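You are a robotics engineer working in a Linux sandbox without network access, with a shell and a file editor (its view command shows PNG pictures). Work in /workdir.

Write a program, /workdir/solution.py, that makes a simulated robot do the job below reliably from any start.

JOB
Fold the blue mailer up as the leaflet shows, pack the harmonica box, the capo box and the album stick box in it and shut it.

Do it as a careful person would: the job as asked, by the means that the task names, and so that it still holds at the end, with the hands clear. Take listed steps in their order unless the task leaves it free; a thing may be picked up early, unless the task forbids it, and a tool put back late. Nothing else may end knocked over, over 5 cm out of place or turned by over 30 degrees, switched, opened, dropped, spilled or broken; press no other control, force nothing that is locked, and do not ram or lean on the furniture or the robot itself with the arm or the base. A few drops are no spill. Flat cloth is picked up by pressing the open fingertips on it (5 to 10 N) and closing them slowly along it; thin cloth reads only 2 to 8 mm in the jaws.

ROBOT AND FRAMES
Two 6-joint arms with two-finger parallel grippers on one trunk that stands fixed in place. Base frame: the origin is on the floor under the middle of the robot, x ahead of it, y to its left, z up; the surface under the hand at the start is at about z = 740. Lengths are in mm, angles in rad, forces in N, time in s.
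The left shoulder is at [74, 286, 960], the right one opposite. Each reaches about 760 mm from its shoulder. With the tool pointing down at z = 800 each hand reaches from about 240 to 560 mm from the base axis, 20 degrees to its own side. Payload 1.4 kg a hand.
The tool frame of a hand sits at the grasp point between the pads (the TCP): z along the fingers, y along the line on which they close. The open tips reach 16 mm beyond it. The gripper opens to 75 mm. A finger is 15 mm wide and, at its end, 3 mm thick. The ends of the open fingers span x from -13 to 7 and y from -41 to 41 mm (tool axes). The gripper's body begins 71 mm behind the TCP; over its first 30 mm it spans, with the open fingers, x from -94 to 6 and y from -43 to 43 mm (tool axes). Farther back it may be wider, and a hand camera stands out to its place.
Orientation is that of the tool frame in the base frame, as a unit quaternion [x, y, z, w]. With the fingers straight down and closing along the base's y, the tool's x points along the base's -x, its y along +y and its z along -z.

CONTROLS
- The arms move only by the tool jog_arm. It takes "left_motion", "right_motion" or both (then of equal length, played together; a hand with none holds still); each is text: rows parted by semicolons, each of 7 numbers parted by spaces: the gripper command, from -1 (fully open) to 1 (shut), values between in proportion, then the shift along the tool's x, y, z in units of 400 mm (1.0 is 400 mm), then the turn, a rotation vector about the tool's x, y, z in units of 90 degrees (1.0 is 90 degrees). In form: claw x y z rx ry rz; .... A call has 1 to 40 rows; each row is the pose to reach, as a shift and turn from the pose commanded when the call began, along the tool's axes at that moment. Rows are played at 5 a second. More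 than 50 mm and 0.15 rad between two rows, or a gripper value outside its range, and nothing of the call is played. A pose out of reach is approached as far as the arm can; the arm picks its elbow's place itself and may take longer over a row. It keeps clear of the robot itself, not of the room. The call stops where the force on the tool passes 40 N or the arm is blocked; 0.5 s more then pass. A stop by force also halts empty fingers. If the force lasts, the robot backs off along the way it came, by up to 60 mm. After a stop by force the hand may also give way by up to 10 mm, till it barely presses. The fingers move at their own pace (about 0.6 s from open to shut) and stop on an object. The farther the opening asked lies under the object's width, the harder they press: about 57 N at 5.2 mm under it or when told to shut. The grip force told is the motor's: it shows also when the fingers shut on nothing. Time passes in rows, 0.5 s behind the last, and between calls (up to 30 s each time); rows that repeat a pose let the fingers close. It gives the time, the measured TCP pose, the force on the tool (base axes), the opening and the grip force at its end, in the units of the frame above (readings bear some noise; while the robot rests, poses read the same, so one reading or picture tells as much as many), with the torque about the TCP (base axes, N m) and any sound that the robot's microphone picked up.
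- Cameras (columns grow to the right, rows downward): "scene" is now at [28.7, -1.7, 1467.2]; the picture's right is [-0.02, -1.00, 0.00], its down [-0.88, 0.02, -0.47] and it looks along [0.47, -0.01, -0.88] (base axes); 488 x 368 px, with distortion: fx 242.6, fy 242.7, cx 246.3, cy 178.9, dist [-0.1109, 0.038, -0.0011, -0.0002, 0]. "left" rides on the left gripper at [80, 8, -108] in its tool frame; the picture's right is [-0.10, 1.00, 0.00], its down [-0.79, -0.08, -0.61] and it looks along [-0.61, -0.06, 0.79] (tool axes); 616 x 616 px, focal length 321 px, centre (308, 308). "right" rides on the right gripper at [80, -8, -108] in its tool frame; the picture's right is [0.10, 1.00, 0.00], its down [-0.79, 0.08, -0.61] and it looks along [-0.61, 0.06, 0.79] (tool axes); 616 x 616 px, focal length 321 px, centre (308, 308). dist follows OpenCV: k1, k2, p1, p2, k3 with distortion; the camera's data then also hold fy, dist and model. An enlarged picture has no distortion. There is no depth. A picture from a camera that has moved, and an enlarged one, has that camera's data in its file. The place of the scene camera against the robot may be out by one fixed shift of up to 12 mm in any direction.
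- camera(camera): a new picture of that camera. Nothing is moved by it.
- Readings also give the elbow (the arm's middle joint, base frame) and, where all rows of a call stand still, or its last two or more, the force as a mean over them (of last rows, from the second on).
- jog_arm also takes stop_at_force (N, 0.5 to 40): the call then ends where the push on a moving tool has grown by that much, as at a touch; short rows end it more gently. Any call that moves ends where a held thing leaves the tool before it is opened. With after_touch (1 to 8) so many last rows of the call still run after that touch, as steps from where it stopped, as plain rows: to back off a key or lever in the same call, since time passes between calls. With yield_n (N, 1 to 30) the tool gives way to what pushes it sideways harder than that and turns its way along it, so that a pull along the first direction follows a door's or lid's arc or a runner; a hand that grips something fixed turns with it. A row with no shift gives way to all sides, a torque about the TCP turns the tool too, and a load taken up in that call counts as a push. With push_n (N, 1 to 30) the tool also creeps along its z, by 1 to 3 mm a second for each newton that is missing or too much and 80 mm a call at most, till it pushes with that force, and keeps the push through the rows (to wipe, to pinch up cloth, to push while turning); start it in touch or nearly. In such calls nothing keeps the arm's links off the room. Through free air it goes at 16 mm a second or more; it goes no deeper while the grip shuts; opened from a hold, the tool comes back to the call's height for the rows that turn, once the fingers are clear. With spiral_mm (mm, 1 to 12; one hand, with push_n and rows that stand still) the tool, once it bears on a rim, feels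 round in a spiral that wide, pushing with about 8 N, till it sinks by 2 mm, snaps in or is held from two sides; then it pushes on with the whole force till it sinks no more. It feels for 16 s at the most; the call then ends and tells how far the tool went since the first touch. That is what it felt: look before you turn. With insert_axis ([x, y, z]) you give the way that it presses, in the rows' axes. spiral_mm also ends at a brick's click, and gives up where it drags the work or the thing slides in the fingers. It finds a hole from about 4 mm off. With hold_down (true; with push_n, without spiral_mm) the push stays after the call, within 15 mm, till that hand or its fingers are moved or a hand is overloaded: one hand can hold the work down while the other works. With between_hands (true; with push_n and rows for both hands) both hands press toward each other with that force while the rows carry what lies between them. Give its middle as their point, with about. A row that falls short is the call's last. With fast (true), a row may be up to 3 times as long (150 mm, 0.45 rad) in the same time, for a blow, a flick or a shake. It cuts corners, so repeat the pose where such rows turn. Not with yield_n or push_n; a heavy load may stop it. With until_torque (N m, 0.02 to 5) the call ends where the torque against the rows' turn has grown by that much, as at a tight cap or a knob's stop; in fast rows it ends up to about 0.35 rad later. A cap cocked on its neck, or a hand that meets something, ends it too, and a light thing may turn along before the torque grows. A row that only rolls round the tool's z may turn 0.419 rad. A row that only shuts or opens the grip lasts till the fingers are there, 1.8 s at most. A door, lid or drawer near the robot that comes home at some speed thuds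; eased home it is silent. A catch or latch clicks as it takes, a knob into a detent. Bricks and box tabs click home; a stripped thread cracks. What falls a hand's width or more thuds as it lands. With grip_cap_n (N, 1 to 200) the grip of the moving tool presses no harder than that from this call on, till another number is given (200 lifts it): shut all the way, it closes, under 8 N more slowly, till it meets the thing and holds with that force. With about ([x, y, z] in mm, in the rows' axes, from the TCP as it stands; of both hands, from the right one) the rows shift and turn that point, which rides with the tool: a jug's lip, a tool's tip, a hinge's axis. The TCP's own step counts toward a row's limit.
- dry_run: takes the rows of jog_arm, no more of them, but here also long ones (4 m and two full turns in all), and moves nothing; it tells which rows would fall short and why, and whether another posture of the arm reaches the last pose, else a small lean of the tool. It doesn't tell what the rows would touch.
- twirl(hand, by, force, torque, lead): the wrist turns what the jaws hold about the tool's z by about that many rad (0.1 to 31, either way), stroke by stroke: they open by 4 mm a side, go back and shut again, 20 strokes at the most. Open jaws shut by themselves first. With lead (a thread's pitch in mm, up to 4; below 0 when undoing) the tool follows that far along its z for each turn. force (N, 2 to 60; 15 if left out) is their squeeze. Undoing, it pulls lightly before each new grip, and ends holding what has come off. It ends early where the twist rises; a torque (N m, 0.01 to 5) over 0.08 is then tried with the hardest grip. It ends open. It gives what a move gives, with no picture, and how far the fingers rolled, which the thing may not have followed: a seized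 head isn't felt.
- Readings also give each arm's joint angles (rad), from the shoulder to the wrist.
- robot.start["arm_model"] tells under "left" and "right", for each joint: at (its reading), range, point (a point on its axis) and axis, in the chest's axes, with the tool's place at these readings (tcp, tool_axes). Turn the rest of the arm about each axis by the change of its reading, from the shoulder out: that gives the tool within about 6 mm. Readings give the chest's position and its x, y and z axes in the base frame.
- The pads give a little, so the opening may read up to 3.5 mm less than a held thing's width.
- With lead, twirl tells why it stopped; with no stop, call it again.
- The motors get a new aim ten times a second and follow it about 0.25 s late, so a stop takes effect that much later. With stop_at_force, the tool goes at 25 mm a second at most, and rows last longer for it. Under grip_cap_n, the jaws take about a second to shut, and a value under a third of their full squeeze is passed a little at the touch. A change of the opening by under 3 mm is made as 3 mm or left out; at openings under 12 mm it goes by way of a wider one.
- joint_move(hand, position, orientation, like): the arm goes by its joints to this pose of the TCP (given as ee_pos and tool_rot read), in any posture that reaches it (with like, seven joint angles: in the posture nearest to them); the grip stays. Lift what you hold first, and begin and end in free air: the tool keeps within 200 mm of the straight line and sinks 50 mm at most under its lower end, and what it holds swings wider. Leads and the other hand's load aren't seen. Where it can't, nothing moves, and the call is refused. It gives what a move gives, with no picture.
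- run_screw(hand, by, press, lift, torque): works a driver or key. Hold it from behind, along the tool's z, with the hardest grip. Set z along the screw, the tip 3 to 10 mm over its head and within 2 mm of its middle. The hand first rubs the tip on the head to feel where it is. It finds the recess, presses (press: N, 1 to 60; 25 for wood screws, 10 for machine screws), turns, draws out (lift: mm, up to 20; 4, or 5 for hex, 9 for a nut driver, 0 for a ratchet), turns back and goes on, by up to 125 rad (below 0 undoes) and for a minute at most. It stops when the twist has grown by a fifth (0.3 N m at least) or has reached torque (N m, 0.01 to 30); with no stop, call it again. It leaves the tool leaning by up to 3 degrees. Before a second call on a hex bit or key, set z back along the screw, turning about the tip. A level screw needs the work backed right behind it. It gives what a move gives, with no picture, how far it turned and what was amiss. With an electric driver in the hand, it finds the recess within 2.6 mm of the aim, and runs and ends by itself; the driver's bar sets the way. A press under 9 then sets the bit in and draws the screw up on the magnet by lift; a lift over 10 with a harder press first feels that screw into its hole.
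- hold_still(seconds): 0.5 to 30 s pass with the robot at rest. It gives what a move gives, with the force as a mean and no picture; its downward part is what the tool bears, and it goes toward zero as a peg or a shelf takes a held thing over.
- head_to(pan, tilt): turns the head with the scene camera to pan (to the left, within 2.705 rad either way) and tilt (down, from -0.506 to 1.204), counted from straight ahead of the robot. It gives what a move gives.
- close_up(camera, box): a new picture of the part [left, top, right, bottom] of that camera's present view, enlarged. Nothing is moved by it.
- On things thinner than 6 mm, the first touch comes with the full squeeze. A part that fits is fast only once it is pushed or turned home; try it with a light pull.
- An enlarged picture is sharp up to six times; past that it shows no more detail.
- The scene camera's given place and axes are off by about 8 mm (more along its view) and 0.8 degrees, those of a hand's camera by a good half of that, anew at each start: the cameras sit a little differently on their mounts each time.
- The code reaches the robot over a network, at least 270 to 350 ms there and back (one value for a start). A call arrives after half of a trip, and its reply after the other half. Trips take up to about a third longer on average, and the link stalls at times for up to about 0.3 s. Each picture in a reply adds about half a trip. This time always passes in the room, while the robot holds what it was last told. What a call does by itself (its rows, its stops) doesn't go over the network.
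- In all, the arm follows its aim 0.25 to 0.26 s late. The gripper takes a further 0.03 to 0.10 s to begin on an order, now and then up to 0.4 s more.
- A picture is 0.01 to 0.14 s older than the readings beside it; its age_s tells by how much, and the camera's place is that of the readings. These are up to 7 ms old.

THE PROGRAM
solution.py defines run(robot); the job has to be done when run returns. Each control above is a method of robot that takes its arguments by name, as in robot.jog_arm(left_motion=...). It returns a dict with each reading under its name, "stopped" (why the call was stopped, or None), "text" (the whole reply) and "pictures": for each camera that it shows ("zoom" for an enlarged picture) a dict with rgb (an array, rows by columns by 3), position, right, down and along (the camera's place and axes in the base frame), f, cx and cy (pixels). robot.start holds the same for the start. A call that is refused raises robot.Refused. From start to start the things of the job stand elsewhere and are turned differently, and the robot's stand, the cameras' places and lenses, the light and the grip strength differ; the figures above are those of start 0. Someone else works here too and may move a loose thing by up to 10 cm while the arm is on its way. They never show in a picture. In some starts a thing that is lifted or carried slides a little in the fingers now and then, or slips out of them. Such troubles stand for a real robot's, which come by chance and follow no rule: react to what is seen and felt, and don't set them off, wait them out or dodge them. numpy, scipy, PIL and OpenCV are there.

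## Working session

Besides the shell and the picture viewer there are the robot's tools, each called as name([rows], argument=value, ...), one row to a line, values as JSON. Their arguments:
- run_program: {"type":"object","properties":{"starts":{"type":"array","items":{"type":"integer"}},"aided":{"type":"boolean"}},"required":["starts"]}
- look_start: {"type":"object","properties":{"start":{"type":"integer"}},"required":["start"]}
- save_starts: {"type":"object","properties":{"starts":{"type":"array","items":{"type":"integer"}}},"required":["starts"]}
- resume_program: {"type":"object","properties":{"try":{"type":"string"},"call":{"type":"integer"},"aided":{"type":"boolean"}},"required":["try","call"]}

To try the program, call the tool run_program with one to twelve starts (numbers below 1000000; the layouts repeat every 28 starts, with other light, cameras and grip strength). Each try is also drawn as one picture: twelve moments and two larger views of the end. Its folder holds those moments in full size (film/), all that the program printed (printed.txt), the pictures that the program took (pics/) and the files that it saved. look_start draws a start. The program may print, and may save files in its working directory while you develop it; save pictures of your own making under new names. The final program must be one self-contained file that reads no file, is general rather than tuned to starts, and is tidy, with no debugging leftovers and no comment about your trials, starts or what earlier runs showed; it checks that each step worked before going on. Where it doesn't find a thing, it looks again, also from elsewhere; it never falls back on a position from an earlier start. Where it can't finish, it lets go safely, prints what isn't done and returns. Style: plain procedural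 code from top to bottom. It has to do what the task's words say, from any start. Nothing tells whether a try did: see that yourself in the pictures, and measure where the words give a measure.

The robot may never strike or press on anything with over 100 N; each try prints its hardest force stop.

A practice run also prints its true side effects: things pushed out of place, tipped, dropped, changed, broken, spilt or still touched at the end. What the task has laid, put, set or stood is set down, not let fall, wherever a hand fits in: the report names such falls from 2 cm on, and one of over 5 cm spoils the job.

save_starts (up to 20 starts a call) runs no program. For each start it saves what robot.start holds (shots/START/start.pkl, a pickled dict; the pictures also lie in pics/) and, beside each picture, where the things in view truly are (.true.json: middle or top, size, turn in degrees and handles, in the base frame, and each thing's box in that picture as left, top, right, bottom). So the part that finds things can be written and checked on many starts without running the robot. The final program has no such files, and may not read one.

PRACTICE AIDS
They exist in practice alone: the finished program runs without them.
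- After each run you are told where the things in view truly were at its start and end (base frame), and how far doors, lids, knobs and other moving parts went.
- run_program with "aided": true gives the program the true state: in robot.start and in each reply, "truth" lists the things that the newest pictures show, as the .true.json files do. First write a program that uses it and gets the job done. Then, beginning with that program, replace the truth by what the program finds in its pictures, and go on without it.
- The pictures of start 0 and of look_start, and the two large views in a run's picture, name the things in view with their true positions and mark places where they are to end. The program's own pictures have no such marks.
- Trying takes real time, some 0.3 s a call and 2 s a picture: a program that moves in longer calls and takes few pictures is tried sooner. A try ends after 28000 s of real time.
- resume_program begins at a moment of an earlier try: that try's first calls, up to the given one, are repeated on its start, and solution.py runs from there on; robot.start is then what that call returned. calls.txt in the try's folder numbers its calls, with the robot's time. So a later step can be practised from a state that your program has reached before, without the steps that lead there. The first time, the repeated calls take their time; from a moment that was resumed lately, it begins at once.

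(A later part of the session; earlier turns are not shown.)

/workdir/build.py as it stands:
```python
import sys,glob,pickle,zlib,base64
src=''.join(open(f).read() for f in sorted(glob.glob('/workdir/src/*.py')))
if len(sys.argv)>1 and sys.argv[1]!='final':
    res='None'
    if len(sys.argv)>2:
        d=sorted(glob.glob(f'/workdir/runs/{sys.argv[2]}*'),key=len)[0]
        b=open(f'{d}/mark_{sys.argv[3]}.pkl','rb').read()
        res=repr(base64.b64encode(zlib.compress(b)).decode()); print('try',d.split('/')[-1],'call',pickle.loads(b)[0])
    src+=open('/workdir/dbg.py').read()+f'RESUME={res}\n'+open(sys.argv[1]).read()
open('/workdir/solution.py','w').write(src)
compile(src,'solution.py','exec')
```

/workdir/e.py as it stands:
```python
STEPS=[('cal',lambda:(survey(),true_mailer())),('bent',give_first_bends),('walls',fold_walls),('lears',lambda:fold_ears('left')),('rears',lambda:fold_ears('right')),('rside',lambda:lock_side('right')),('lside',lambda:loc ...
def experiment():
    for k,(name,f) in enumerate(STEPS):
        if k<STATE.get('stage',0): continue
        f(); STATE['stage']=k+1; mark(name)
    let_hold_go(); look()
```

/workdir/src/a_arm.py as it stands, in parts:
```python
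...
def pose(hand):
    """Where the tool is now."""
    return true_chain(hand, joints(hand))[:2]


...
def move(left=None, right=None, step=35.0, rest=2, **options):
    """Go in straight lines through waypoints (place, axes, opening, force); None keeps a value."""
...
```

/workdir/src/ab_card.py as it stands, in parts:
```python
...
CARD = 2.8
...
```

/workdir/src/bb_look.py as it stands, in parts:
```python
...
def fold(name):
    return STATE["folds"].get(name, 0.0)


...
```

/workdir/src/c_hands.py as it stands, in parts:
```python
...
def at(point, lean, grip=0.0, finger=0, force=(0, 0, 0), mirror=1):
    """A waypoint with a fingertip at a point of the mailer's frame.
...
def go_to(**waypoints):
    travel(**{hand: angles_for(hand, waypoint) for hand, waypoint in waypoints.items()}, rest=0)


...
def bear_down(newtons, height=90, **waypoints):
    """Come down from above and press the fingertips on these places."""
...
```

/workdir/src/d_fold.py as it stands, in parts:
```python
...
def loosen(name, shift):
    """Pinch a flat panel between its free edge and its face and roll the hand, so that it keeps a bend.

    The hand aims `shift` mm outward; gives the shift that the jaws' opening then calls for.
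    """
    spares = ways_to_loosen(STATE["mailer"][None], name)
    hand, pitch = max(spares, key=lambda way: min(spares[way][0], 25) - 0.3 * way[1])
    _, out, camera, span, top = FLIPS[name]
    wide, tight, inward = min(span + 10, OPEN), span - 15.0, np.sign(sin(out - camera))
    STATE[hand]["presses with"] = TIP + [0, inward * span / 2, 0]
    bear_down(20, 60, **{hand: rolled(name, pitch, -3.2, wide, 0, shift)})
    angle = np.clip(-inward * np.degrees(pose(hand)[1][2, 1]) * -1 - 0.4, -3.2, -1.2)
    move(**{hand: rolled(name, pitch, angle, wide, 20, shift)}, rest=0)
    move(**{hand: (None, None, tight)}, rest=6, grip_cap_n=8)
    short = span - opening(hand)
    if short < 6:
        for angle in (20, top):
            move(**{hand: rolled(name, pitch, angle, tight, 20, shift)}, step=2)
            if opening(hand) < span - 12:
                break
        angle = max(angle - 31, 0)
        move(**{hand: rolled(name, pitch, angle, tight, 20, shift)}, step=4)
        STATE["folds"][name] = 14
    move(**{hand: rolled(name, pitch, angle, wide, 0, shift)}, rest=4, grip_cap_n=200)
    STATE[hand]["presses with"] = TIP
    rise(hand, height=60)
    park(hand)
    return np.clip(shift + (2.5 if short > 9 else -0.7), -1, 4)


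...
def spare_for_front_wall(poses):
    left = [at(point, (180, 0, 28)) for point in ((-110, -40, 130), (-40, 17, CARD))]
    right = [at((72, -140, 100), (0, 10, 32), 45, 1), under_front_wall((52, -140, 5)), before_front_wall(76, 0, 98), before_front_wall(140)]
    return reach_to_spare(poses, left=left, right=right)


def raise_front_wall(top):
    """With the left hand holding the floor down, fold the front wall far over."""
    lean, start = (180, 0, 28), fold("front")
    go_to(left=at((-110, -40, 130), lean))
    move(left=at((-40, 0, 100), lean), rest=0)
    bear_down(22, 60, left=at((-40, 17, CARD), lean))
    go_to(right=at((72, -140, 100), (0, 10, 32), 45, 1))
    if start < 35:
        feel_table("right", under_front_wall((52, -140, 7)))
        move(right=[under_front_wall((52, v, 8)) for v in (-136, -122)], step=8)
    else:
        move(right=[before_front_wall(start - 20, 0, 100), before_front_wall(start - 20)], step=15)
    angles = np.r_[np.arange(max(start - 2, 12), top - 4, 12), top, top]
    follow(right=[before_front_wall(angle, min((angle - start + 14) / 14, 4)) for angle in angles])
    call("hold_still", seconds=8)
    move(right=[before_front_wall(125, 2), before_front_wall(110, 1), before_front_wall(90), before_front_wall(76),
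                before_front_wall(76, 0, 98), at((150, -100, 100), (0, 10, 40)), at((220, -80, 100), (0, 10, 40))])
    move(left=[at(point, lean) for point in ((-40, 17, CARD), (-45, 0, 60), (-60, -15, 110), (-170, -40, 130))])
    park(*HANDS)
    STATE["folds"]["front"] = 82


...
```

```bash
cd /workdir && python3 - <<'E'
p='/workdir/src/d_fold.py'; s=open(p).read()
s=s.replace("np.degrees(pose(hand)[1][2, 1]) * -1 - 0.4","np.degrees(pose(hand)[1][2, 1]) - 0.4")
s=s.replace('''    lean, start = (180, 0, 28), fold("front")
    go_to(left=at((-110, -40, 130), lean))
    move(left=at((-40, 0, 100), lean), rest=0)
    bear_down(22, 60, left=at((-40, 17, CARD), lean))
''','''    lean, start = (180, -1, 28), fold("front")
    go_to(left=at((-110, -50, 130), lean))
    move(left=[at((-45, -25, 100), lean), at((-45, -25 if start < 35 else 0, 28), lean)], rest=0)
    bear_down(22, 24, left=at((-45, 18, CARD), lean))
''')
s=s.replace("((-40, 17, CARD), (-45, 0, 60), (-60, -15, 110), (-170, -40, 130))","((-45, 18, CARD), (-45, 0, 50), (-60, -20, 110), (-170, -50, 130))")
s=s.replace("((-110, -40, 130), (-40, 17, CARD))","((-110, -50, 130), (-45, 18, CARD))")
open(p,'w').write(s)
E
cat old/e_wing050.py old/e_close051.py; grep -v '>>' runs/050_start0/out.txt | cut -c1-170 | head -60;  cut -c1-170 runs/051_start0/out.txt | head -50
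```

```text
def hold_front(h,u,want=91,N=10):
    m=1 if h=='left' else -1
    G=lambda a,r,g,N=0: at(arc('front',u,r,a),(180,a-90,28),g,force=(0,0,-N),mirror=m)
    a=STATE['folds']['front']
    go_to(**{h:G(a,130,36)})
    move(**{h:G(a,100,36)}); settle(h,within=2); move(**{h:G(a,42,36)},step=20); settle(h,within=1.5)
    move(**{h:G(a,42,8)}); move(**{h:G(a,42,0)},rest=5,grip_cap_n=200); rp(h,'gripped')
    return lambda N=N:G(want,42,0,N)
def wing(top,m=1):
    h='right' if m>0 else 'left'; name=h+' wing'
    def E(a,r=52,F=0):
        lean=(-90,-np.interp(a,[0,90,155],[55,55,45]),np.interp(a,[0,90,155],[18,32,50]))
        p=folded(name,[m*(92+r),198,-4],{**STATE['folds'],name:a})*[m,1,1]
        return at(p,lean,force=F*np.array([-sin(a),-cos(a),0]),mirror=m)
    go_to(**{h:raised(E(10,110),30)})
    move(**{h:[E(-15,95),E(-22,54)]}); settle(h,within=2); rp(h,'behind wing')
    STATE['verbose']=('l','rlw','llw','bw')
    follow(4,**{h:[E(a,52,np.clip(a/10,0,2.4)) for a in (5,20,36,52,68,84,100,115,130,143,top,top)]}); STATE['verbose']=0
    call('hold_still',seconds=6)
    move(**{h:[E(120,52,1),E(95),E(70),E(55,60),at((190,0,170),(-90,-50,20),mirror=m)]}); rp(h,'out')
PIT=68
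def flap(top,m=1):
    h='right' if m>0 else 'left'
    def G(a,g,u=52,r=32,L=0):
        F={**STATE['folds'],'flap':a,'lid':L}
        return at(folded('flap',[u,245.5+r,0],F),(0,F['back']-90+L+a,PIT),g,mirror=m)
    L=STATE['folds'].get('lid',0)
    go_to(**{h:G(0,40,125,45,L)}); settle(h,within=2); move(**{h:G(0,40,L=L)},step=20); settle(h,within=2)
    move(**{h:G(0,8,L=L)}); move(**{h:G(0,0,L=L)},rest=5); rp(h,'flap gripped')
    for a in (30,60,90,top):
        move(**{h:[G(b,0,L=-b*0.06) for b in (a-20,a-10,a)]}); rp(h,a)
    call('hold_still',seconds=5)
    back=0.66*top-9
    move(**{h:[G(b,0) for b in np.linspace(top,back,5)]}); move(**{h:G(back,25)},rest=3); move(**{h:G(back,25,135,55)}); rp(h,'out')
def experiment():
    upd(); STATE['folds'].update({'left wing':96}); STATE['seen']['left wing']=96
    H=hold_front('left',-55,88)
    way=along_slide(np.array([440,70,-90.]),lambda:H(0),1.0)
    move(left=way,step=15); settle('left',within=2); STATE['mailer']=np.array([440,70,-90.]); rp('left','carried'); upd()
    move(left=H())
    wing(154); upd(); mark('wings')
    flap(110); upd()
    move(left=H(0)); move(left=(None,None,30.),rest=3); move(left=at((-120,-70,130),(180,0,28),30)); park('left','right'); upd()
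    snap(0,0,110,200); say(ang())
    mark('flap')
def close(m=-1):
    h='right' if m>0 else 'left'
    F0=dict(STATE['folds'])
    def fork(L,a,tau,r=42,N=0,lift=0):
        F={**F0,'lid':L,'flap':a}
        p=folded('flap',[0,245.5+r,-2.5],F); c=folded('lid',[0,245.5,-2.5],F); d=folded('lid',[0,200,-2.5],F)-c
        y=np.array([cos(tau),sin(tau)]); g,s=np.linalg.solve(np.column_stack([y,-d[1:]]),(c-p)[1:])
        g=np.clip(g if s>0.1 else 52,40,56)
        return at(p+lift*UP,(0,tau,25),g-2,1,N*np.array([0,sin(L)*0.8,-cos(L*0.8)]),m)
    L0,a0=F0['lid'],F0['flap']
    go_to(**{h:fork(L0,a0,5,lift=40)}); move(**{h:fork(L0,a0,5,lift=10)}); settle(h,within=1.5)
    STATE['verbose']=('l','tf','rlw','llw')
    follow(5,**{h:[fork(L,a,tau,N=F) for L,a,tau,F in ((L0+2,a0+4,5,0.5),(8,80,5,1.5),(16,88,5,2.5),(24,96,5,3),(32,102,5,3.5),(40,107,8,3.5),(46,110,12,3.5),(52,110,16,3.5),(58,110,20,3.5),(63,108,22,3.5),(67,106,24,3.5))]})
    STATE['verbose']=0
    snap(0,0,90,150); mark('entered')
    def P(L,g,F,tau,r=74):
        return at(folded('lid',[0,131.8+r,-2.5],{**F0,'lid':L}),(0,tau,25),g,-1,F*np.array([0,-cos(L),-sin(L)]),m)
    move(**{h:P(68,58,3,15)},step=5); rp(h); move(**{h:P(69,72,3,5)},step=5); rp(h)
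    STATE['verbose']=('l','tf','rlw','llw')
    follow(6,**{h:[P(L,72,3,0) for L in (74,80,85,90,92,93)]}); STATE['verbose']=0
    call('hold_still',seconds=8); rp(h)
    move(**{h:[P(90,72,0,0),P(80,72,0,0)]},step=3); rp(h); rise(h); rp(h)
def experiment():
    upd(); STATE['folds'].update({'flap':67,'lid':2,'back':89})
    close()
    park('left'); snap(0,0,60,170); say(ang())
    call('hold_still',seconds=20); snap(0,0,60,170); say(ang())
    mark('shut')
[401] gripped l tip [-54.4 -60.2  43.5] err [ 0.6 -0.4  0.1] F [0 0 0] op 2  | bw=89 fw=89 lbe=90 lfe=90 liw=90 llw=96 low=90 lwt=90 rfe=90 riw=88
[402] carried l tip [-55.8 -62.3  43.2] err [-0.8 -1.8 -0.2] F [0 2 0] op 2  | bw=89 fw=89 lbe=90 lfe=90 liw=90 llw=96 low=90 lwt=90 rfe=90 riw=88 | off [-3  0  1] tilt 1
[408] behind wing r tip [141.8  83.  136.5] err [ 1.2 -3.  -3.2] F [ 0 -1  1] op 0  | bw=89 fw=89 lbe=90 lfe=90 liw=90 llw=96 low=90 lwt=90 rbe=90 rwt=92 | off [-1  1  0]
[409]     r tip [146  61 144] lack [-2  1 -4] ff [-0.  -0.5  0. ] op 0 bw=90 llw=96 rlw=2 | off [-1  1  0] tilt 2
[410]     r tip [144  44 141] lack [-2  5  0] ff [-1.5 -1.4 -0.7] op 0 llw=96 rlw=11 | off [-1  1  0] tilt 3
[411]     r tip [137  32 140] lack [-1  3  2] ff [-3.2 -0.4 -1.3] op 0 llw=96 rlw=23 | off [-1  1  0] tilt 3
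[412]     r tip [128  27 143] lack [-1 -3 -1] ff [-4.1  0.6 -1.4] op 0 llw=96 rlw=29 | off [-1  1  0] tilt 4
[413]     r tip [117  18 143] lack [-1 -2 -1] ff [-4.4  0.8 -1.4] op 0 llw=96 rlw=50 | off [-1  1  0] tilt 4
[414]     r tip [101  12 143] lack [ 0 -1 -1] ff [-4.8  1.4 -1.5] op 0 llw=96 rlw=79 | off [-1  1  0] tilt 4
[415]     r tip [ 82   6 144] lack [ 5  4 -2] ff [-4.6  1.8 -1.4] op 0 l=0 rlw=105 | off [-2  2  1] tilt 2
[416]     r tip [ 72  11 143] lack [ 2  2 -1] ff [-3.8  2.8 -1.6] op 0 l=-1 rlw=115 | off [-2  2  1] tilt 2
[417]     r tip [ 63  21 137] lack [-1 -2  4] ff [-3.5  3.9 -1.9] op 0 l=-2 rlw=126 | off [-2  3  1] tilt 1
[418]     r tip [ 55  31 140] lack [-2 -3  1] ff [-2.3  3.2 -0.9] op 0 l=-3 rlw=135 | off [-3  3  2] tilt 0
[419]     r tip [ 49  38 140] lack [-2 -2  1] ff [-1.6  2.6 -0.5] op 0 l=-4 rlw=144 | off [-3  3  2] tilt 0
[420]     r tip [ 48  38 140] lack [-1 -2  1] ff [-1.6  2.2 -0.3] op 0 l=-4 rlw=145 | off [-3  4  2] tilt 0
[422] out r tip [191.8   4.5 180.2] err [ 1.8  4.5 10.2] F [0 0 0] op 0  | bw=89 fw=88 lbe=90 lfe=90 liw=90 llw=96 low=90 lwt=90 rlw=86 rwt=91 | off [-3  3  2] tilt 1
[422] MARK wings
[429] flap gripped r tip [ 53.3  66.3 217.2] err [ 1.3 -0.5 -2.5] F [-1  2  0] op 2  | bw=89 fw=89 l=-4 lbe=90 lfe=90 liw=90 llw=96 low=90 lwt=90 rlw=86 | off [0 0 0] til
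[430] 30 r tip [ 51.8  38.1 211.8] err [ -0.2 -13.4  -4.4] F [-1  1  1] op 2  | bw=89 fw=88 l=5 lbe=90 lfe=90 liw=90 llw=96 low=90 lwt=90 rlw=86 tf=17
[431] 60 r tip [ 55.   46.  205.1] err [ 3.   2.6 -0.6] F [-2  1  3] op 2  | bw=87 fw=88 l=-4 lbe=90 lfe=90 liw=90 llw=96 low=90 lwt=90 rlw=86 tf=58 | off [ 2  4 -2] tilt
[432] 90 r tip [ 53.5  41.  188.4] err [ 1.5 -0.5 -2.3] F [-1 -1  2] op 2  | fw=86 lbe=90 lfe=90 liw=90 llw=96 low=90 lwt=90 rlw=86 rwt=91 tf=84 | off [1 5 0] tilt 0
[433] 110 r tip [ 47.6  38.2 179.6] err [-4.2 -6.4 -0.4] F [ 0 -5  3] op 2 MISS 1 | fw=86 l=8 lbe=90 lfe=90 liw=90 llw=96 low=90 lwt=90 rlw=86 rwt=91 tf=95 | off [-5  9  
[437] out r tip [135.8  12.7 220.6] err [ 0.8 -1.1  7.3] F [-1  1 -1] op 25 MISS 8 | bw=91 fw=88 l=5 lbe=90 lfe=90 liw=90 llw=96 low=90 lwt=89 rlw=86 tf=67 | off [-4  4  
[442] lbe=90 lfe=90 liw=90 llw=96 low=90 lwt=89
[442] MARK flap
[449]     l tip [ -2  38 206] lack [ 2  3 -2] ff [-0.   0.  -0.5] op 50 l=4 llw=96 rlw=86 tf=70
[450]     l tip [ -2  29 193] lack [2 1 1] ff [ 0.3  0.6 -2. ] op 50 l=8 llw=96 rlw=86 tf=83
[451]     l tip [ -2  17 180] lack [ 2 -2  0] ff [ 0.6  1.1 -2.9] op 50 l=14 llw=96 rlw=86 tf=93
[452]     l tip [ -2   1 163] lack [2 0 0] ff [ 0.8  1.3 -3.4] op 46 l=24 llw=96 rlw=86 tf=100
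[453]     l tip [ -1  -6 148] lack [ 1  0 -1] ff [ 1.   1.9 -3.8] op 46 l=29 llw=96 rlw=86 tf=108
[454]     l tip [  0  -6 138] lack [ 0 -5 -5] ff [ 1.3  2.4 -4. ] op 49 l=32 llw=96 rlw=88 tf=114 | off [1 2 0] tilt 0
[455]     l tip [  2 -10 130] lack [-2 -5 -7] ff [ 1.6  2.3 -4.8] op 49 l=38 llw=96 rlw=88 tf=114 | off [2 5 0] tilt 0
[456]     l tip [  2 -16 118] lack [-2 -3 -4] ff [ 1.8  2.5 -5.8] op 49 l=48 llw=96 rlw=88 tf=113 | off [3 7 0] tilt 0
[457]     l tip [  2 -19 106] lack [-2 -3 -1] ff [ 1.7  2.6 -6.1] op 50 l=57 llw=96 rlw=89 tf=109 | off [ 3 10  1] tilt 0
[458]     l tip [  3 -19 101] lack [-3 -5 -4] ff [ 1.3  2.3 -5.5] op 54 l=60 llw=96 rlw=89 tf=107 | off [ 3 12  1] tilt 0
[459]     l tip [  3 -22  94] lack [-3 -5 -3] ff [ 1.   1.9 -5.4] op 54 l=65 llw=96 rlw=89 tf=106 | off [ 3 12  1] tilt 0
[460] MARK entered
[461] l tip [  1.3 -33.3  96.4] err [ 1.3  2.5 -1.2] F [-1 -1  3] op 58  | bw=91 fw=89 l=65 lfe=90 liw=90 llw=96 low=90 lwt=89 rlw=89 rwt=91 tf=106 | off [3 3 2] tilt 0
[462] l tip [  1.  -43.3  98.5] err [ 1.   1.  -2.5] F [-1 -1  2] op 72  | bw=91 fw=89 l=66 lfe=90 liw=90 llw=96 low=90 lwt=89 rlw=89 rwt=91 tf=105 | off [ 3 -1  2] tilt 
[463]     l tip [  1 -45  97] lack [-1 -2  1] ff [-0.  -0.8 -2.9] op 72 l=71 llw=96 rlw=89 tf=103 | off [ 3 -2  2] tilt 0
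[464]     l tip [  2 -48  90] lack [-2 -1  1] ff [-0.2 -0.8 -2.4] op 72 l=78 llw=96 rlw=89 tf=100 | off [ 3 -2  2] tilt 0
[465]     l tip [  2 -49  84] lack [-2 -1  0] ff [-0.5 -0.7 -2. ] op 72 l=82 llw=96 rlw=89 tf=96 | off [ 3 -2  2] tilt 0
[466]     l tip [  1 -49  79] lack [-1 -2 -1] ff [-0.9 -0.5 -1.8] op 72 l=88 llw=96 rlw=89 tf=92 | off [ 3 -2  2] tilt 0
[467]     l tip [  2 -50  76] lack [-2 -1 -1] ff [-0.9 -0.6 -1.8] op 72 l=89 llw=96 rlw=89 tf=90 | off [ 3 -2  2] tilt 0
[468]     l tip [  1 -50  74] lack [-1 -1  0] ff [-1.2 -0.6 -1.9] op 72 l=91 llw=96 rlw=89 tf=89 | off [ 3 -2  2] tilt 0
[469] l tip [  1.4 -49.4  73.9] err [ 1.4  1.4 -0.2] F [0 1 4] op 72  | bw=91 fw=89 l=91 lfe=90 liw=90 llw=96 low=90 lwt=89 rlw=89 rwt=91 tf=88 | off [ 3 -2  2] tilt 0
[470] l tip [ -0.5 -50.3  88.2] err [-0.5 -1.4 -2.6] F [ 0  0 -1] op 72  | bw=91 fw=89 l=91 lfe=90 liw=90 llw=96 low=90 lwt=89 rlw=89 rwt=91 tf=88 | off [ 3 -2  2] tilt 0
[471] l tip [  4.5 -40.9 184.1] err [4.6 8.  3.3] F [ 0  0 -1] op 72  | bw=91 fw=89 l=91 lfe=90 liw=90 llw=96 low=90 lwt=89 rlw=89 rwt=91 tf=88 | off [ 3 -2  2] tilt 0
[473] lfe=90 liw=90 llw=96 low=90 lwt=89 | off [ 3 -2  2] tilt 0
[475] lfe=90 liw=90 llw=96 low=90 lwt=89 | off [ 3 -2  2] tilt 0
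[475] MARK shut
```

```bash
cd /workdir && python3 build.py e.py 053 cal
```

```text
try 053_start0 call 48
```

resume_program(try="053_start0", call=48, aided=true)

```text
start 0: the program ran to its end; ended at 993 s after 397 calls; force stops 0; side effects: band mailer front is still touched; picture: runs/057_start0/film.png
truly, at the start (base frame, mm): blue mailer middle [405.0, 129.0, 741.0], turned -77.0 degrees; harmonica box middle [435.0, -346.0, 756.0], turned 162.0 degrees; blue mailer inside top [409.0, 130.0, 743.0], turned -77.0 degrees; capo box middle [457.0, -277.0, 756.0], turned 162.0 degrees; album stick box middle [479.0, -209.0, 756.0], turned 162.0 degrees; blue mailer front wall middle [312.0, 107.0, 741.0], turned to 0.0 degrees (shut 90.0, open 0.0); blue mailer right front ear middle [342.0, -15.0, 741.0], turned to -0.0 degrees (shut 90.0, open 0.0); order board middle [457.0, -277.0, 744.0], turned 162.0 degrees; blue mailer right inner wall middle [455.0, -84.0, 741.0], turned to 0.0 degrees (shut 90.0, open 0.0); blue mailer right wall top middle [446.0, -46.0, 741.0], turned to 0.0 degrees (shut 90.0, open 0.0); blue mailer left front ear middle [284.0, 231.0, 741.0], turned to -0.0 degrees (shut 90.0, open 0.0); blue mailer right outer wall middle [437.0, -7.0, 741.0], turned to -0.0 degrees (shut 90.0, open 0.0); blue mailer left outer wall middle [373.0, 265.0, 741.0], turned to -0.0 degrees (shut 90.0, open 0.0); blue mailer back wall middle [498.0, 151.0, 741.0], turned to -0.0 degrees (shut 90.0, open 0.0); blue mailer right back ear middle [525.0, 28.0, 741.0], turned to 0.0 degrees (shut 90.0, open 0.0); blue mailer left wall top middle [364.0, 304.0, 741.0], turned to 0.0 degrees (shut 90.0, open 0.0)
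truly, at the end (base frame, mm): blue mailer middle [426.0, 201.0, 741.0], turned -90.0 degrees; harmonica box middle [435.0, -346.0, 756.0], turned 162.0 degrees; blue mailer inside top [430.0, 201.0, 743.0], turned -90.0 degrees; capo box middle [457.0, -277.0, 756.0], turned 162.0 degrees; album stick box middle [479.0, -209.0, 756.0], turned 162.0 degrees; blue mailer front wall middle [368.0, 201.0, 778.0], turned to 91.3 degrees (shut 90.0, open 0.0); blue mailer left back ear middle [463.0, 305.0, 779.0], turned to 82.2 degrees (shut 90.0, open 0.0); blue mailer left outer wall middle [426.0, 341.0, 742.0], turned to 0.1 degrees (shut 90.0, open 0.0); blue mailer back wall middle [489.0, 201.0, 778.0], turned to 84.4 degrees (shut 90.0, open 0.0); blue mailer left wall top middle [426.0, 381.0, 742.0], turned to 0.7 degrees (shut 90.0, open 0.0); blue mailer left lid wing middle [486.0, 318.0, 872.0], turned to 24.6 degrees (shut 90.0, open 0.0); blue mailer lid middle [497.0, 201.0, 871.0], turned to 0.8 degrees (shut 90.0, open 0.0); blue mailer right front ear middle [395.0, 100.0, 776.0], turned to 87.9 degrees (shut 90.0, open 0.0); blue mailer left inner wall middle [426.0, 418.0, 755.0], turned to 21.1 degrees (shut 90.0, open 0.0); blue mailer right inner wall middle [427.0, 87.0, 814.0], turned to 77.8 degrees (shut 90.0, open 0.0); blue mailer right back ear middle [463.0, 99.0, 779.0], turned to 84.6 degrees (shut 90.0, open 0.0)
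truly, parts that move: blue mailer front wall turns from 90 (shut) to 0 (open) degrees: 0 at the start, 0 to 139.8 on the way, 91.3 at the end; blue mailer right front ear turns from 90 (shut) to 0 (open) degrees: -0 at the start, -9.8 to 145.3 on the way, 87.9 at the end; blue mailer right inner wall turns from 90 (shut) to 0 (open) degrees: 0 at the start, 0 to 139.1 on the way, 77.8 at the end; blue mailer right wall top turns from 90 (shut) to 0 (open) degrees: 0 at the start, -2.1 to 71.7 on the way, 36.8 at the end; blue mailer left front ear turns from 90 (shut) to 0 (open) degrees: -0 at the start, -9.8 to 149.7 on the way, 88.9 at the end; blue mailer right outer wall turns from 90 (shut) to 0 (open) degrees: -0 at the start, -0 to 90.3 on the way, 51.3 at the end; blue mailer left outer wall turns from 90 (shut) to 0 (open) degrees: -0 at the start, -0.1 to 2.5 on the way, 0.1 at the end; blue mailer back wall turns from 90 (shut) to 0 (open) degrees: -0 at the start, -0.1 to 146.2 on the way, 84.4 at the end
 ~^^
  File "solution.py", line 1706, in <lambda>
    STEPS=[('cal',lambda:(survey(),true_mailer())),('bent',give_first_bends),('walls',fold_walls),('lears',lambda:fold_ears('left')),('rears',lambda:fold_ears('right')),('rside',lambda:lock_side('right')),('lside',lambda:lock_side('left'))]
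                                                                                                                                                                                         ~~~~~~~~~^^^^^^^^^
  File "solution.py", line 1575, in lock_side
    raise Trouble("no click")
<run_path>.Trouble: no click
```

```bash
cd /workdir && cut -c1-210 runs/057_start0/out.txt | head -80
```

```text
[50] look q=0.3 (396,128,13) err [ 0.4  0.  -0. ] lid=-0-0
[50] == slide_flat [400. 125. -80.] t=123
[61]   end slide_flat   
[63] look q=0.3 (398,127,12) err [ 0.5  0.1 -0.2] lid=-0-0
[63] == loosen front 1.0 t=150
[73]   >> stopped in row 8 (left hand): the held thing left the tool; the commanded pose is now the measured one
[73]   >> STOP stopped in row 8 (left hand): the held thing left the tool; the commanded pose is now the measured one
[77]   end loosen 0.3  
[78] look q=0.2 (397,127,12) err [-0.3 -0.2 -0.3] front=9-0 lid=-0-0
[78] == loosen front 0.3 t=190
[91]   end loosen -0.4  
[92] look q=0.2 (397,127,12) err [-0.2 -0.1 -0.4] front=20-0 lid=-0-0
[92] == loosen left inner 1.0 t=229
[108]   end loosen 0.3  liw=16
[109] look q=0.2 (397,127,12) err [-0.4 -0.1 -0.3] front=20-0 lid=0-0 li=16-1
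[109] == loosen left wing 1.0 t=268
[125]   end loosen 0.3  liw=16 llw=10
[126] look q=0.1 (397,127,12) err [-0.3 -0.6 -0.3] front=20+0 lid=0-0 li=16-1 lw=10+2
[126] == loosen right inner 1.0 t=308
[140]   end loosen 0.3  liw=16 llw=10 | off [ 1  2 -1] tilt 0
[141] look q=0.2 (399,126,12) err [ 0.  -0.6  0.2] front=20+0 lid=0-0 li=16-1 lw=10+2 ri=16-3
[141] MARK bent
[141] == lift_back_wall 92 t=346
[162] look q=0.2 (405,126,9) err [ 0.7 -0.3  0.3] front=20-0 back=24-2 lid=6-2 li=16-2 lw=16+7 ri=16-3
[175]   end lift_back_wall   fw=20 liw=16 llw=25 | off [ 2  4 -3] tilt 0
[176] look q=0.1 (410,124,6) err [0.9 0.1 0.3] front=20-1 back=46-2 lid=1+2 li=16-3 lw=25-1 ri=16-6
[176] == carry_by_side [420. 155. -80.] t=421
[186] == carry left [420. 155. -80.] t=442
[191]   end carry   bw=43 fw=20 liw=32 llw=25 lwt=4 | off [ 1 -4 -2] tilt 0
[194]   end carry_by_side   fw=20 liw=22 llw=25 | off [ 1 -4 -2] tilt 0
[195] look q=0.1 (417,153,9) err [ 1.1 -0.2  0.2] front=20-2 back=43-1 lid=-0+1 li=22-2 lw=25+2 ri=16-6
[195] == raise_back_wall 150 t=456
[220]   end raise_back_wall   bw=86 fw=20 lbe=-10 liw=21 llw=25
[221] look q=0.2 (416,153,9) err [-0.1  0.3  0.1] front=20-0 back=86-3 lid=2+4 li=21-0 lw=25+1 ri=17-2
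[221] == raise_front_wall 140 t=517
[250]   end raise_front_wall   bw=73 fw=83 lbe=-10 liw=21 llw=25
[251] look q=0.1 (420,154,9) err [ 3.   0.4 -0.1] front=83-3 back=73-1 lid=0+1 li=21-5 lw=25+1 ri=17-7
[251] MARK walls
[251] == take_hold right t=586
[252] look q=0.1 (420,153,9) err [ 3.2  0.3 -0.1] front=83-3 back=73-0 lid=0+0 li=21-5 lw=25+1 ri=17-7
[265]   end take_hold   bw=73 fw=90 rbe=-10 riw=17 | off [1 4 0] tilt 0
[266] look q=0.2 (426,154,9) err [2.6 0.8 0. ] front=90-3 back=73-2 lid=0+2 li=21-3 lw=25+1 ri=17-7
[266] == carry right [430.  95. -90.] t=612
[269]   end carry   bw=73 fw=90 rbe=-10 riw=17 | off [-1 -6  0] tilt 0
[271] look q=0.1 (427,95,-0) err [ 2.6 -0.1 -0.5] front=90-3 back=73-2 lid=0+3 li=21-4 lw=25+1 ri=17-13
[271] == fold_ear left back 140 t=620
[294]   end fold_ear   bw=73 fw=91 lbe=82 rbe=-10 riw=17 | off [ 3 -3 -1] tilt 0
[295] look q=0.0 (427,92,-1) err [ 2.6  0.1 -0.1] front=91-3 back=73-3 lid=0+4 lbe=82+3 li=21-3 lw=25+2
[295] == fold_ear left front 140 t=664
[318]   end fold_ear   bw=73 fw=91 lbe=82 lfe=89 rbe=-10 riw=17
[319] look q=0.1 (427,91,-1) err [ 1.9  0.1 -0.4] front=91-2 back=73-3 lid=-0+4 lfe=89+3 lbe=82+3 li=21-3 lw=25+2
[319] MARK lears
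[323] == take_hold left t=719
[324] look q=0.1 (428,91,-1) err [ 2.7 -0.4 -0.3] front=83-3 back=73-1 lid=0+1 lfe=89+2 lbe=82+2 li=21-3 lw=25-1
[334]   end take_hold   bw=74 fw=90 lbe=82 lfe=89 liw=21 llw=25 | off [0 6 0] tilt 0
[335] look q=0.1 (437,90,-0) err [ 2.6 -0.6  0.1] front=90-4 back=74+1 lid=-0-1 lfe=89+2 lbe=82+2 li=21-4 lw=25-1
[335] == carry left [420. 170. -85.] t=741
[338]   end carry   bw=74 fw=91 lbe=82 lfe=89 liw=21 llw=25 | off [ 0 -8 -1] tilt 0
[340] look q=0.1 (413,170,5) err [3.2 1.2 0.2] front=91-4 back=74+0 lid=-0-0 lfe=89+2 lbe=82+11 li=21-5 lw=25-2
[340] == fold_ear right back 140 t=750
[363]   end fold_ear   bw=69 fw=91 lbe=82 lfe=89 liw=21 llw=25 rbe=85 | off [-2 -5  0] tilt 0
[364] look q=0.1 (410,172,5) err [2.5 0.2 0.1] front=91-3 back=69-0 lid=-0-0 lfe=89+2 lbe=82+13 li=21-4 lw=25-2 rbe=85+2
[364] == fold_ear right front 140 t=798
[384]   end fold_ear   bw=69 fw=91 lbe=82 lfe=89 liw=21 llw=25 rbe=85 rfe=86 | off [ 0 -3  0] tilt 0
[385] look q=0.1 (410,173,5) err [2.4 0.9 0.4] front=91-3 back=69-0 lid=-0-0 lfe=89+2 lbe=82+12 li=21-3 lw=25-2 rfe=86-4 rbe=85+2
[385] MARK rears
[385] == carry left [420. 200. -90.] t=841
[389]   end carry   bw=69 fw=90 lbe=82 lfe=89 liw=21 llw=25 rbe=85 rfe=86 | off [ 3 -1  0] tilt 0
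[391] look q=0.1 (420,198,-0) err [ 2.7  0.7 -0.4] front=91-3 back=70-0 lid=-0+0 lfe=89+2 lbe=82+16 li=21-6 lw=25-0 rfe=86-5 rbe=85-1
[391] == right_back_wall t=851
[401]   end right_back_wall   bw=87 fw=91 lbe=82 lfe=89 liw=21 llw=25 rbe=85 rfe=86 | off [ 2 -4  0] tilt 0
[401] == raise_side right t=879
[412]   end raise_side   bw=86 fw=91 lbe=82 lfe=89 liw=21 llw=25 rbe=85 rfe=87 | off [ 2 -4  0] tilt 0
[413] look q=0.5 (417,199,-1) err [ 0.9  2.9 -1.9] front=91-1 back=86-4 lid=1+4 lfe=89+2 lbe=82+16 li=21-15 lw=25+6 rfe=87-9 rbe=85-2 ro=48+8
[413] == roll_side right t=911
[425]   >> stopped in row 3 (right hand): the held thing left the tool; the commanded pose is now the measured one
[425]   >> STOP stopped in row 3 (right hand): the held thing left the tool; the commanded pose is now the measured one
[434]   >> stopped in row 6 (right hand): the held thing left the tool; the commanded pose is now the measured one
[434]   >> STOP stopped in row 6 (right hand): the held thing left the tool; the commanded pose is now the measured one
[445]   end roll_side False  bw=84 fw=91 lbe=82 lfe=89 liw=21 llw=25 rfe=88 riw=78
```

```bash
cd /workdir; python3 tl.py 057 391 445 r 053 cal | cut -c1-200; python3 tl.py 057 69 140 lr 053 cal | cut -c1-160 | grep -E "F\([-0-9]+ [-0-9]+ [12][0-9]\)"
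```

```text
392 off [ 1 -3  0] | r (216 50 134.4) op0 lack(-1 2 5) F(-0 0 2) 
393 off [ 1 -3  0] | r (127 136 118.9) op0 lack(6 2 -3) F(1 -3 1) 
394 off [ 1 -3  0] | r (132 118 129.1) op0 lack(0 -0 -1) F(-1 3 -0) back=76
395 off [ 1 -3  0] | r (133 70 139.8) op0 lack(-1 -0 -0) F(-1 2 -1) back=92 rw=2
396 off [ 1 -3  0] | r (133 55 140.0) op0 lack(-1 -2 -0) F(-1 3 -1) lid=3 rw=8
397 off [ 2 -4  0] | r (133 50 140.1) op0 lack(-2 -4 -1) F(-0 4 -0) rw=13
398 off [ 2 -4 -1] t1 | r (132 52 140.7) op0 lack(-2 -4 -2) F(-0 3 -1) 
399 off [ 2 -4 -1] | r (130 93 137.2) op0 lack(-0 -1 -0) F(1 -3 0) back=87 rw=2
400 off [ 2 -4  0] | r (206 43 139.6) op0 lack(-2 -2 -1) F(-0 1 -1) 
401 off [ 2 -4  0] 
402 off [ 2 -4  0] | r (250 -9 98.6) (275 -9 67.6) op40 lack(-3 3 5) F(-0 1 1) 
403 off [ 2 -4  0] | r (239 -9 45.5) (263 -9 14.1) op40 lack(-2 3 4) F(1 -1 0) 
404 off [ 2 -4  0] | r (237 -3 52.1) (261 -2 20.5) op40 lack(0 -4 -3) F(0 2 -1) 
405 off [ 2 -4  0] | r (238 -7 49.5) (262 -7 18.0) op40 lack(-1 1 -0) F(0 0 1) 
406 off [ 2 -4  0] | r (239 -7 35.0) (263 -7 3.9) op40 lack(-2 1 -0) F(4 -2 10) 
407 off [ 2 -4  0] | r (237 -5 41.5) (262 -5 10.1) op40 lack(-0 -1 1) F(-0 0 -2) 
408 off [ 2 -4  0] | r (208 -3 43.0) (233 -3 11.5) op40 lack(1 -3 -2) F(1 -2 1) ri=19
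409 off [ 2 -4  0] | r (34 -16 164.6) (59 -16 132.8) op40 lack(2 -0 -4) F(3 -1 1) ro=90 rt=8 rfe=90 ri=37
410 off [ 2 -4  0] | r (34 -16 163.8) (59 -16 132.0) op40 lack(1 -1 -3) F(3 -1 1) 
411 off [ 2 -4  0] | r (219 17 138.6) (250 17 93.5) op55 lack(-2 -3 -0) F(0 -1 1) ro=48 rt=1 ri=23
412 off [ 2 -4  0] rfe=87
414 off [ 3 -1  2] | r (218 3 129.6) (250 1 84.9) op55 lack(-3 3 8) F(0 0 1) 
415 off [ 3 -1  2] | r (181 5 105.3) (213 3 60.3) op55 lack(-1 2 5) F(0 -1 1) 
416 off [ 2 -1  2] | r (75 14 113.8) (107 13 68.2) op55 lack(-1 -3 -3) F(4 -2 2) ro=90 rt=9 rfe=90 ri=38 rbe=90
417 off [ 2 -1  2] | r (63 14 105.8) (106 13 66.5) op58 lack(-1 -4 -4) F(1 -1 -1) rt=14 ri=50
418 off [ 0 -1  2] | r (55 17 94.1) (105 15 64.4) op58 lack(1 -6 -6) F(3 -1 3) ri=67 back=85
419 off [ 0 -1  2] | r (53 16 81.3) (106 15 56.9) op59 lack(1 -5 -7) F(5 -2 3) ri=83
420 off [ 0 -1  3] | r (53 12 65.4) (106 9 41.7) op58 lack(1 -2 -1) F(1 1 2) rt=10 ri=104
421 off [ 0 -1  3] | r (55 11 56.4) (106 9 34.1) op55 lack(1 -1 -1) F(2 -0 5) ri=114
422 off [-1 -2  3] | r (67 13 48.3) (108 11 33.5) op44 lack(-1 -3 -2) F(2 -2 1) ro=88 rt=8 ri=130
423 off [-1 -2  3] | r (74 14 43.2) (106 12 34.7) op32 lack(0 -4 -4) F(3 -2 1) ro=90 ri=139
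424 off [-1 -2  3] | r (79 13 39.0) (106 12 33.6) op27 lack(1 -3 -5) F(2 -2 2) rt=21 ri=134
425 off [-1 -2  3] | r (87 14 35.7) (106 13 33.7) op19 lack(1 -4 -7) F(0 -0 0) rt=40 ri=126
426 off [-1 -2  3] | r (86 12 35.0) (105 12 33.1) op19 lack(-0 0 0) F(-0 0 -0) 
427 off [-1 -2  3] | r (87 14 35.8) (106 13 33.6) op19 lack(1 -4 -7) F(1 -0 3) 
428 off [-1 -2  3] | r (91 14 33.5) (105 13 33.2) op14 lack(2 -5 -9) F(3 -2 3) rt=50 ri=123
429 off [-1 -2  3] | r (97 15 26.5) (108 14 26.7) op11 lack(-2 -5 -7) F(3 -3 8) rt=58 ri=120
430 off [-1 -2  3] | r (98 15 23.9) (110 14 24.2) op12 lack(-4 -6 -6) F(1 -6 18) rt=69 ri=109
431 off [-1 -2  3] | r (100 16 23.0) (111 15 23.4) op12 lack(-5 -7 -5) F(3 -8 28) 
432 off [-1 -1  3] | r (99 13 24.0) (108 13 24.1) op8 lack(3 -5 -6) F(-5 -4 21) rt=67 ri=113
433 off [-1 -1  3] | r (96 14 21.0) (113 14 21.3) op17 lack(-5 -6 -3) F(5 -9 28) rt=72 ri=102
434 off [-1 -1  3] | r (91 14 25.6) (106 14 25.2) op15 lack(3 -6 -8) F(-5 -3 22) rt=68 ri=107
435 off [-1 -1  3] | r (97 15 26.4) (106 14 26.3) op10 lack(-2 0 -0) F(-1 1 1) ri=112
436 off [-1 -1  3] | r (101 15 22.3) (110 15 22.4) op10 lack(-4 -7 -4) F(2 -7 27) rt=70 ri=110
437 off [-1 -1  3] | r (99 16 22.1) (111 15 22.3) op13 lack(-5 -8 -4) F(2 -8 27) 
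438 off [-1  0  2] | r (101 14 21.9) (109 14 21.9) op8 lack(2 -5 -4) F(-7 -2 21) rt=67 ri=113
439 off [-1  0  2] | r (94 19 23.0) (111 18 23.3) op18 lack(-4 -10 -5) F(2 -8 27) rt=70 ri=109
440 off [-1  0  2] | r (98 17 22.6) (109 16 22.5) op11 lack(-2 -8 -5) F(-4 -4 22) 
441 off [-1  0  2] | r (91 13 29.2) (106 13 29.1) op16 lack(-0 -4 -5) F(-0 0 -1) rt=63 ri=112
442 off [-1  0  2] | r (79 13 30.8) (124 11 30.9) op45 lack(-2 -3 2) F(-3 2 -1) rt=55 ri=107
443 off [-1  0  2] | r (73 17 115.6) (118 15 114.2) op45 lack(5 -7 -13) F(-1 1 1) ro=52 rt=37 rfe=88 ri=78 rbe=85 lid=1
444 off [-1  0  2] | r (166 13 115.4) (226 10 116.1) op60 lack(-6 -6 -3) F(-1 1 -1) 
445 off [-1 -1  2] 
69 off [0 0 0] | l (46 -66 2.6) (46 -140 1.2) op74 lack(4 6 -1) F(-2 3 26) 
70 off [0 0 0] | l (47 -65 3.2) (47 -140 2.3) op75 lack(2 5 -1) F(-1 -3 24) 
71 off [0 0 0] | l (47 -65 3.4) (47 -136 2.3) op70 lack(3 3 -1) F(-1 -2 23) 
72 off [0 0 0] | l (48 -61 4.1) (47 -128 27.2) op70 lack(2 -1 -1) F(-1 -2 22) front=21
74 off [ 0 -1  0] | l (48 -64 3.9) (48 -116 14.0) op54 lack(2 -6 1) F(0 2 19) 
83 off [0 0 0] | l (47 -64 1.8) (47 -139 0.5) op75 lack(3 4 -0) F(-2 2 26) 
84 off [0 0 0] | l (48 -62 3.4) (48 -136 2.6) op75 lack(1 1 -1) F(-2 -3 24) 
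85 off [0 0 0] | l (47 -62 3.2) (48 -135 2.3) op73 lack(2 1 -1) F(-2 -3 24) 
86 off [0 0 0] | l (48 -60 4.3) (48 -126 27.6) op70 lack(1 -2 -1) F(-1 -2 21) front=30
87 off [0 0 0] | l (48 -59 4.1) (48 -109 49.6) op68 lack(1 -4 -0) F(-0 -2 19) front=54
88 off [0 0 0] | l (48 -63 5.2) (47 -129 19.0) op68 lack(2 -1 -2) F(0 1 19) front=23
100 off [0 0 0] | l (-261 0 -0.4) (-186 -1 1.9) op74 lack(3 1 0) F(1 1 22) 
101 off [0 0 0] | l (-259 -0 -0.1) (-185 -1 2.2) op74 lack(2 2 0) F(-1 1 21) 
102 off [-1 -1  0] | l (-255 0 -0.0) (-185 -0 2.1) op71 lack(1 2 0) F(-1 1 19) 
103 off [-1 -1  0] | l (-249 0 26.2) (-183 -0 2.7) op70 lack(-1 2 -0) F(-1 -1 21) li=22
104 off [0 0 0] | l (-229 -1 50.3) (-183 -1 2.8) op67 lack(-4 2 1) F(1 -1 21) li=48
105 off [0 0 0] | l (-251 -1 20.5) (-187 -1 2.9) op67 lack(0 2 -0) F(1 2 18) li=18
117 off [0 0 0] | l (-162 195 -0.9) (-91 194 1.3) op71 lack(2 4 1) F(1 -3 20) 
118 off [0 0 0] | l (-163 194 -1.3) (-92 194 0.6) op71 lack(3 4 2) F(-1 -4 17) 
119 off [-1  1  0] | l (-158 195 -0.9) (-93 194 1.0) op65 lack(2 4 2) F(-0 -3 18) 
120 off [-1  1  0] | l (-151 195 23.0) (-93 195 1.8) op62 lack(0 3 1) F(-1 -2 19) lw=23
121 off [-1  1  0] | l (-133 197 44.0) (-93 196 1.6) op58 lack(-1 2 2) F(0 -1 21) lw=50
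122 off [-1  1  0] | l (-151 195 18.5) (-101 194 4.2) op52 lack(4 4 -1) F(1 -0 16) lw=18
132 off [-1  0  0] | r (188 -2 6.1) (263 -3 3.7) op75 lack(-4 1 -4) F(-0 -5 26) 
133 off [-1  0  0] | r (186 -2 6.1) (261 -3 4.3) op75 lack(-3 1 -4) F(3 -5 23) 
134 off [0 0 0] | r (187 -2 5.8) (257 -2 3.9) op71 lack(-2 1 -3) F(1 -5 23) 
135 off [0 0 0] | r (187 -2 7.2) (249 -3 30.1) op66 lack(-0 1 -4) F(1 -4 24) ri=22
136 off [0 0 0] | r (185 -3 6.2) (230 -3 54.1) op66 lack(2 2 -3) F(-1 -3 23) ri=49
137 off [ 1  2 -1] | r (188 -2 6.4) (251 -2 24.2) op66 lack(-1 2 -4) F(-1 -1 18) ri=18
```

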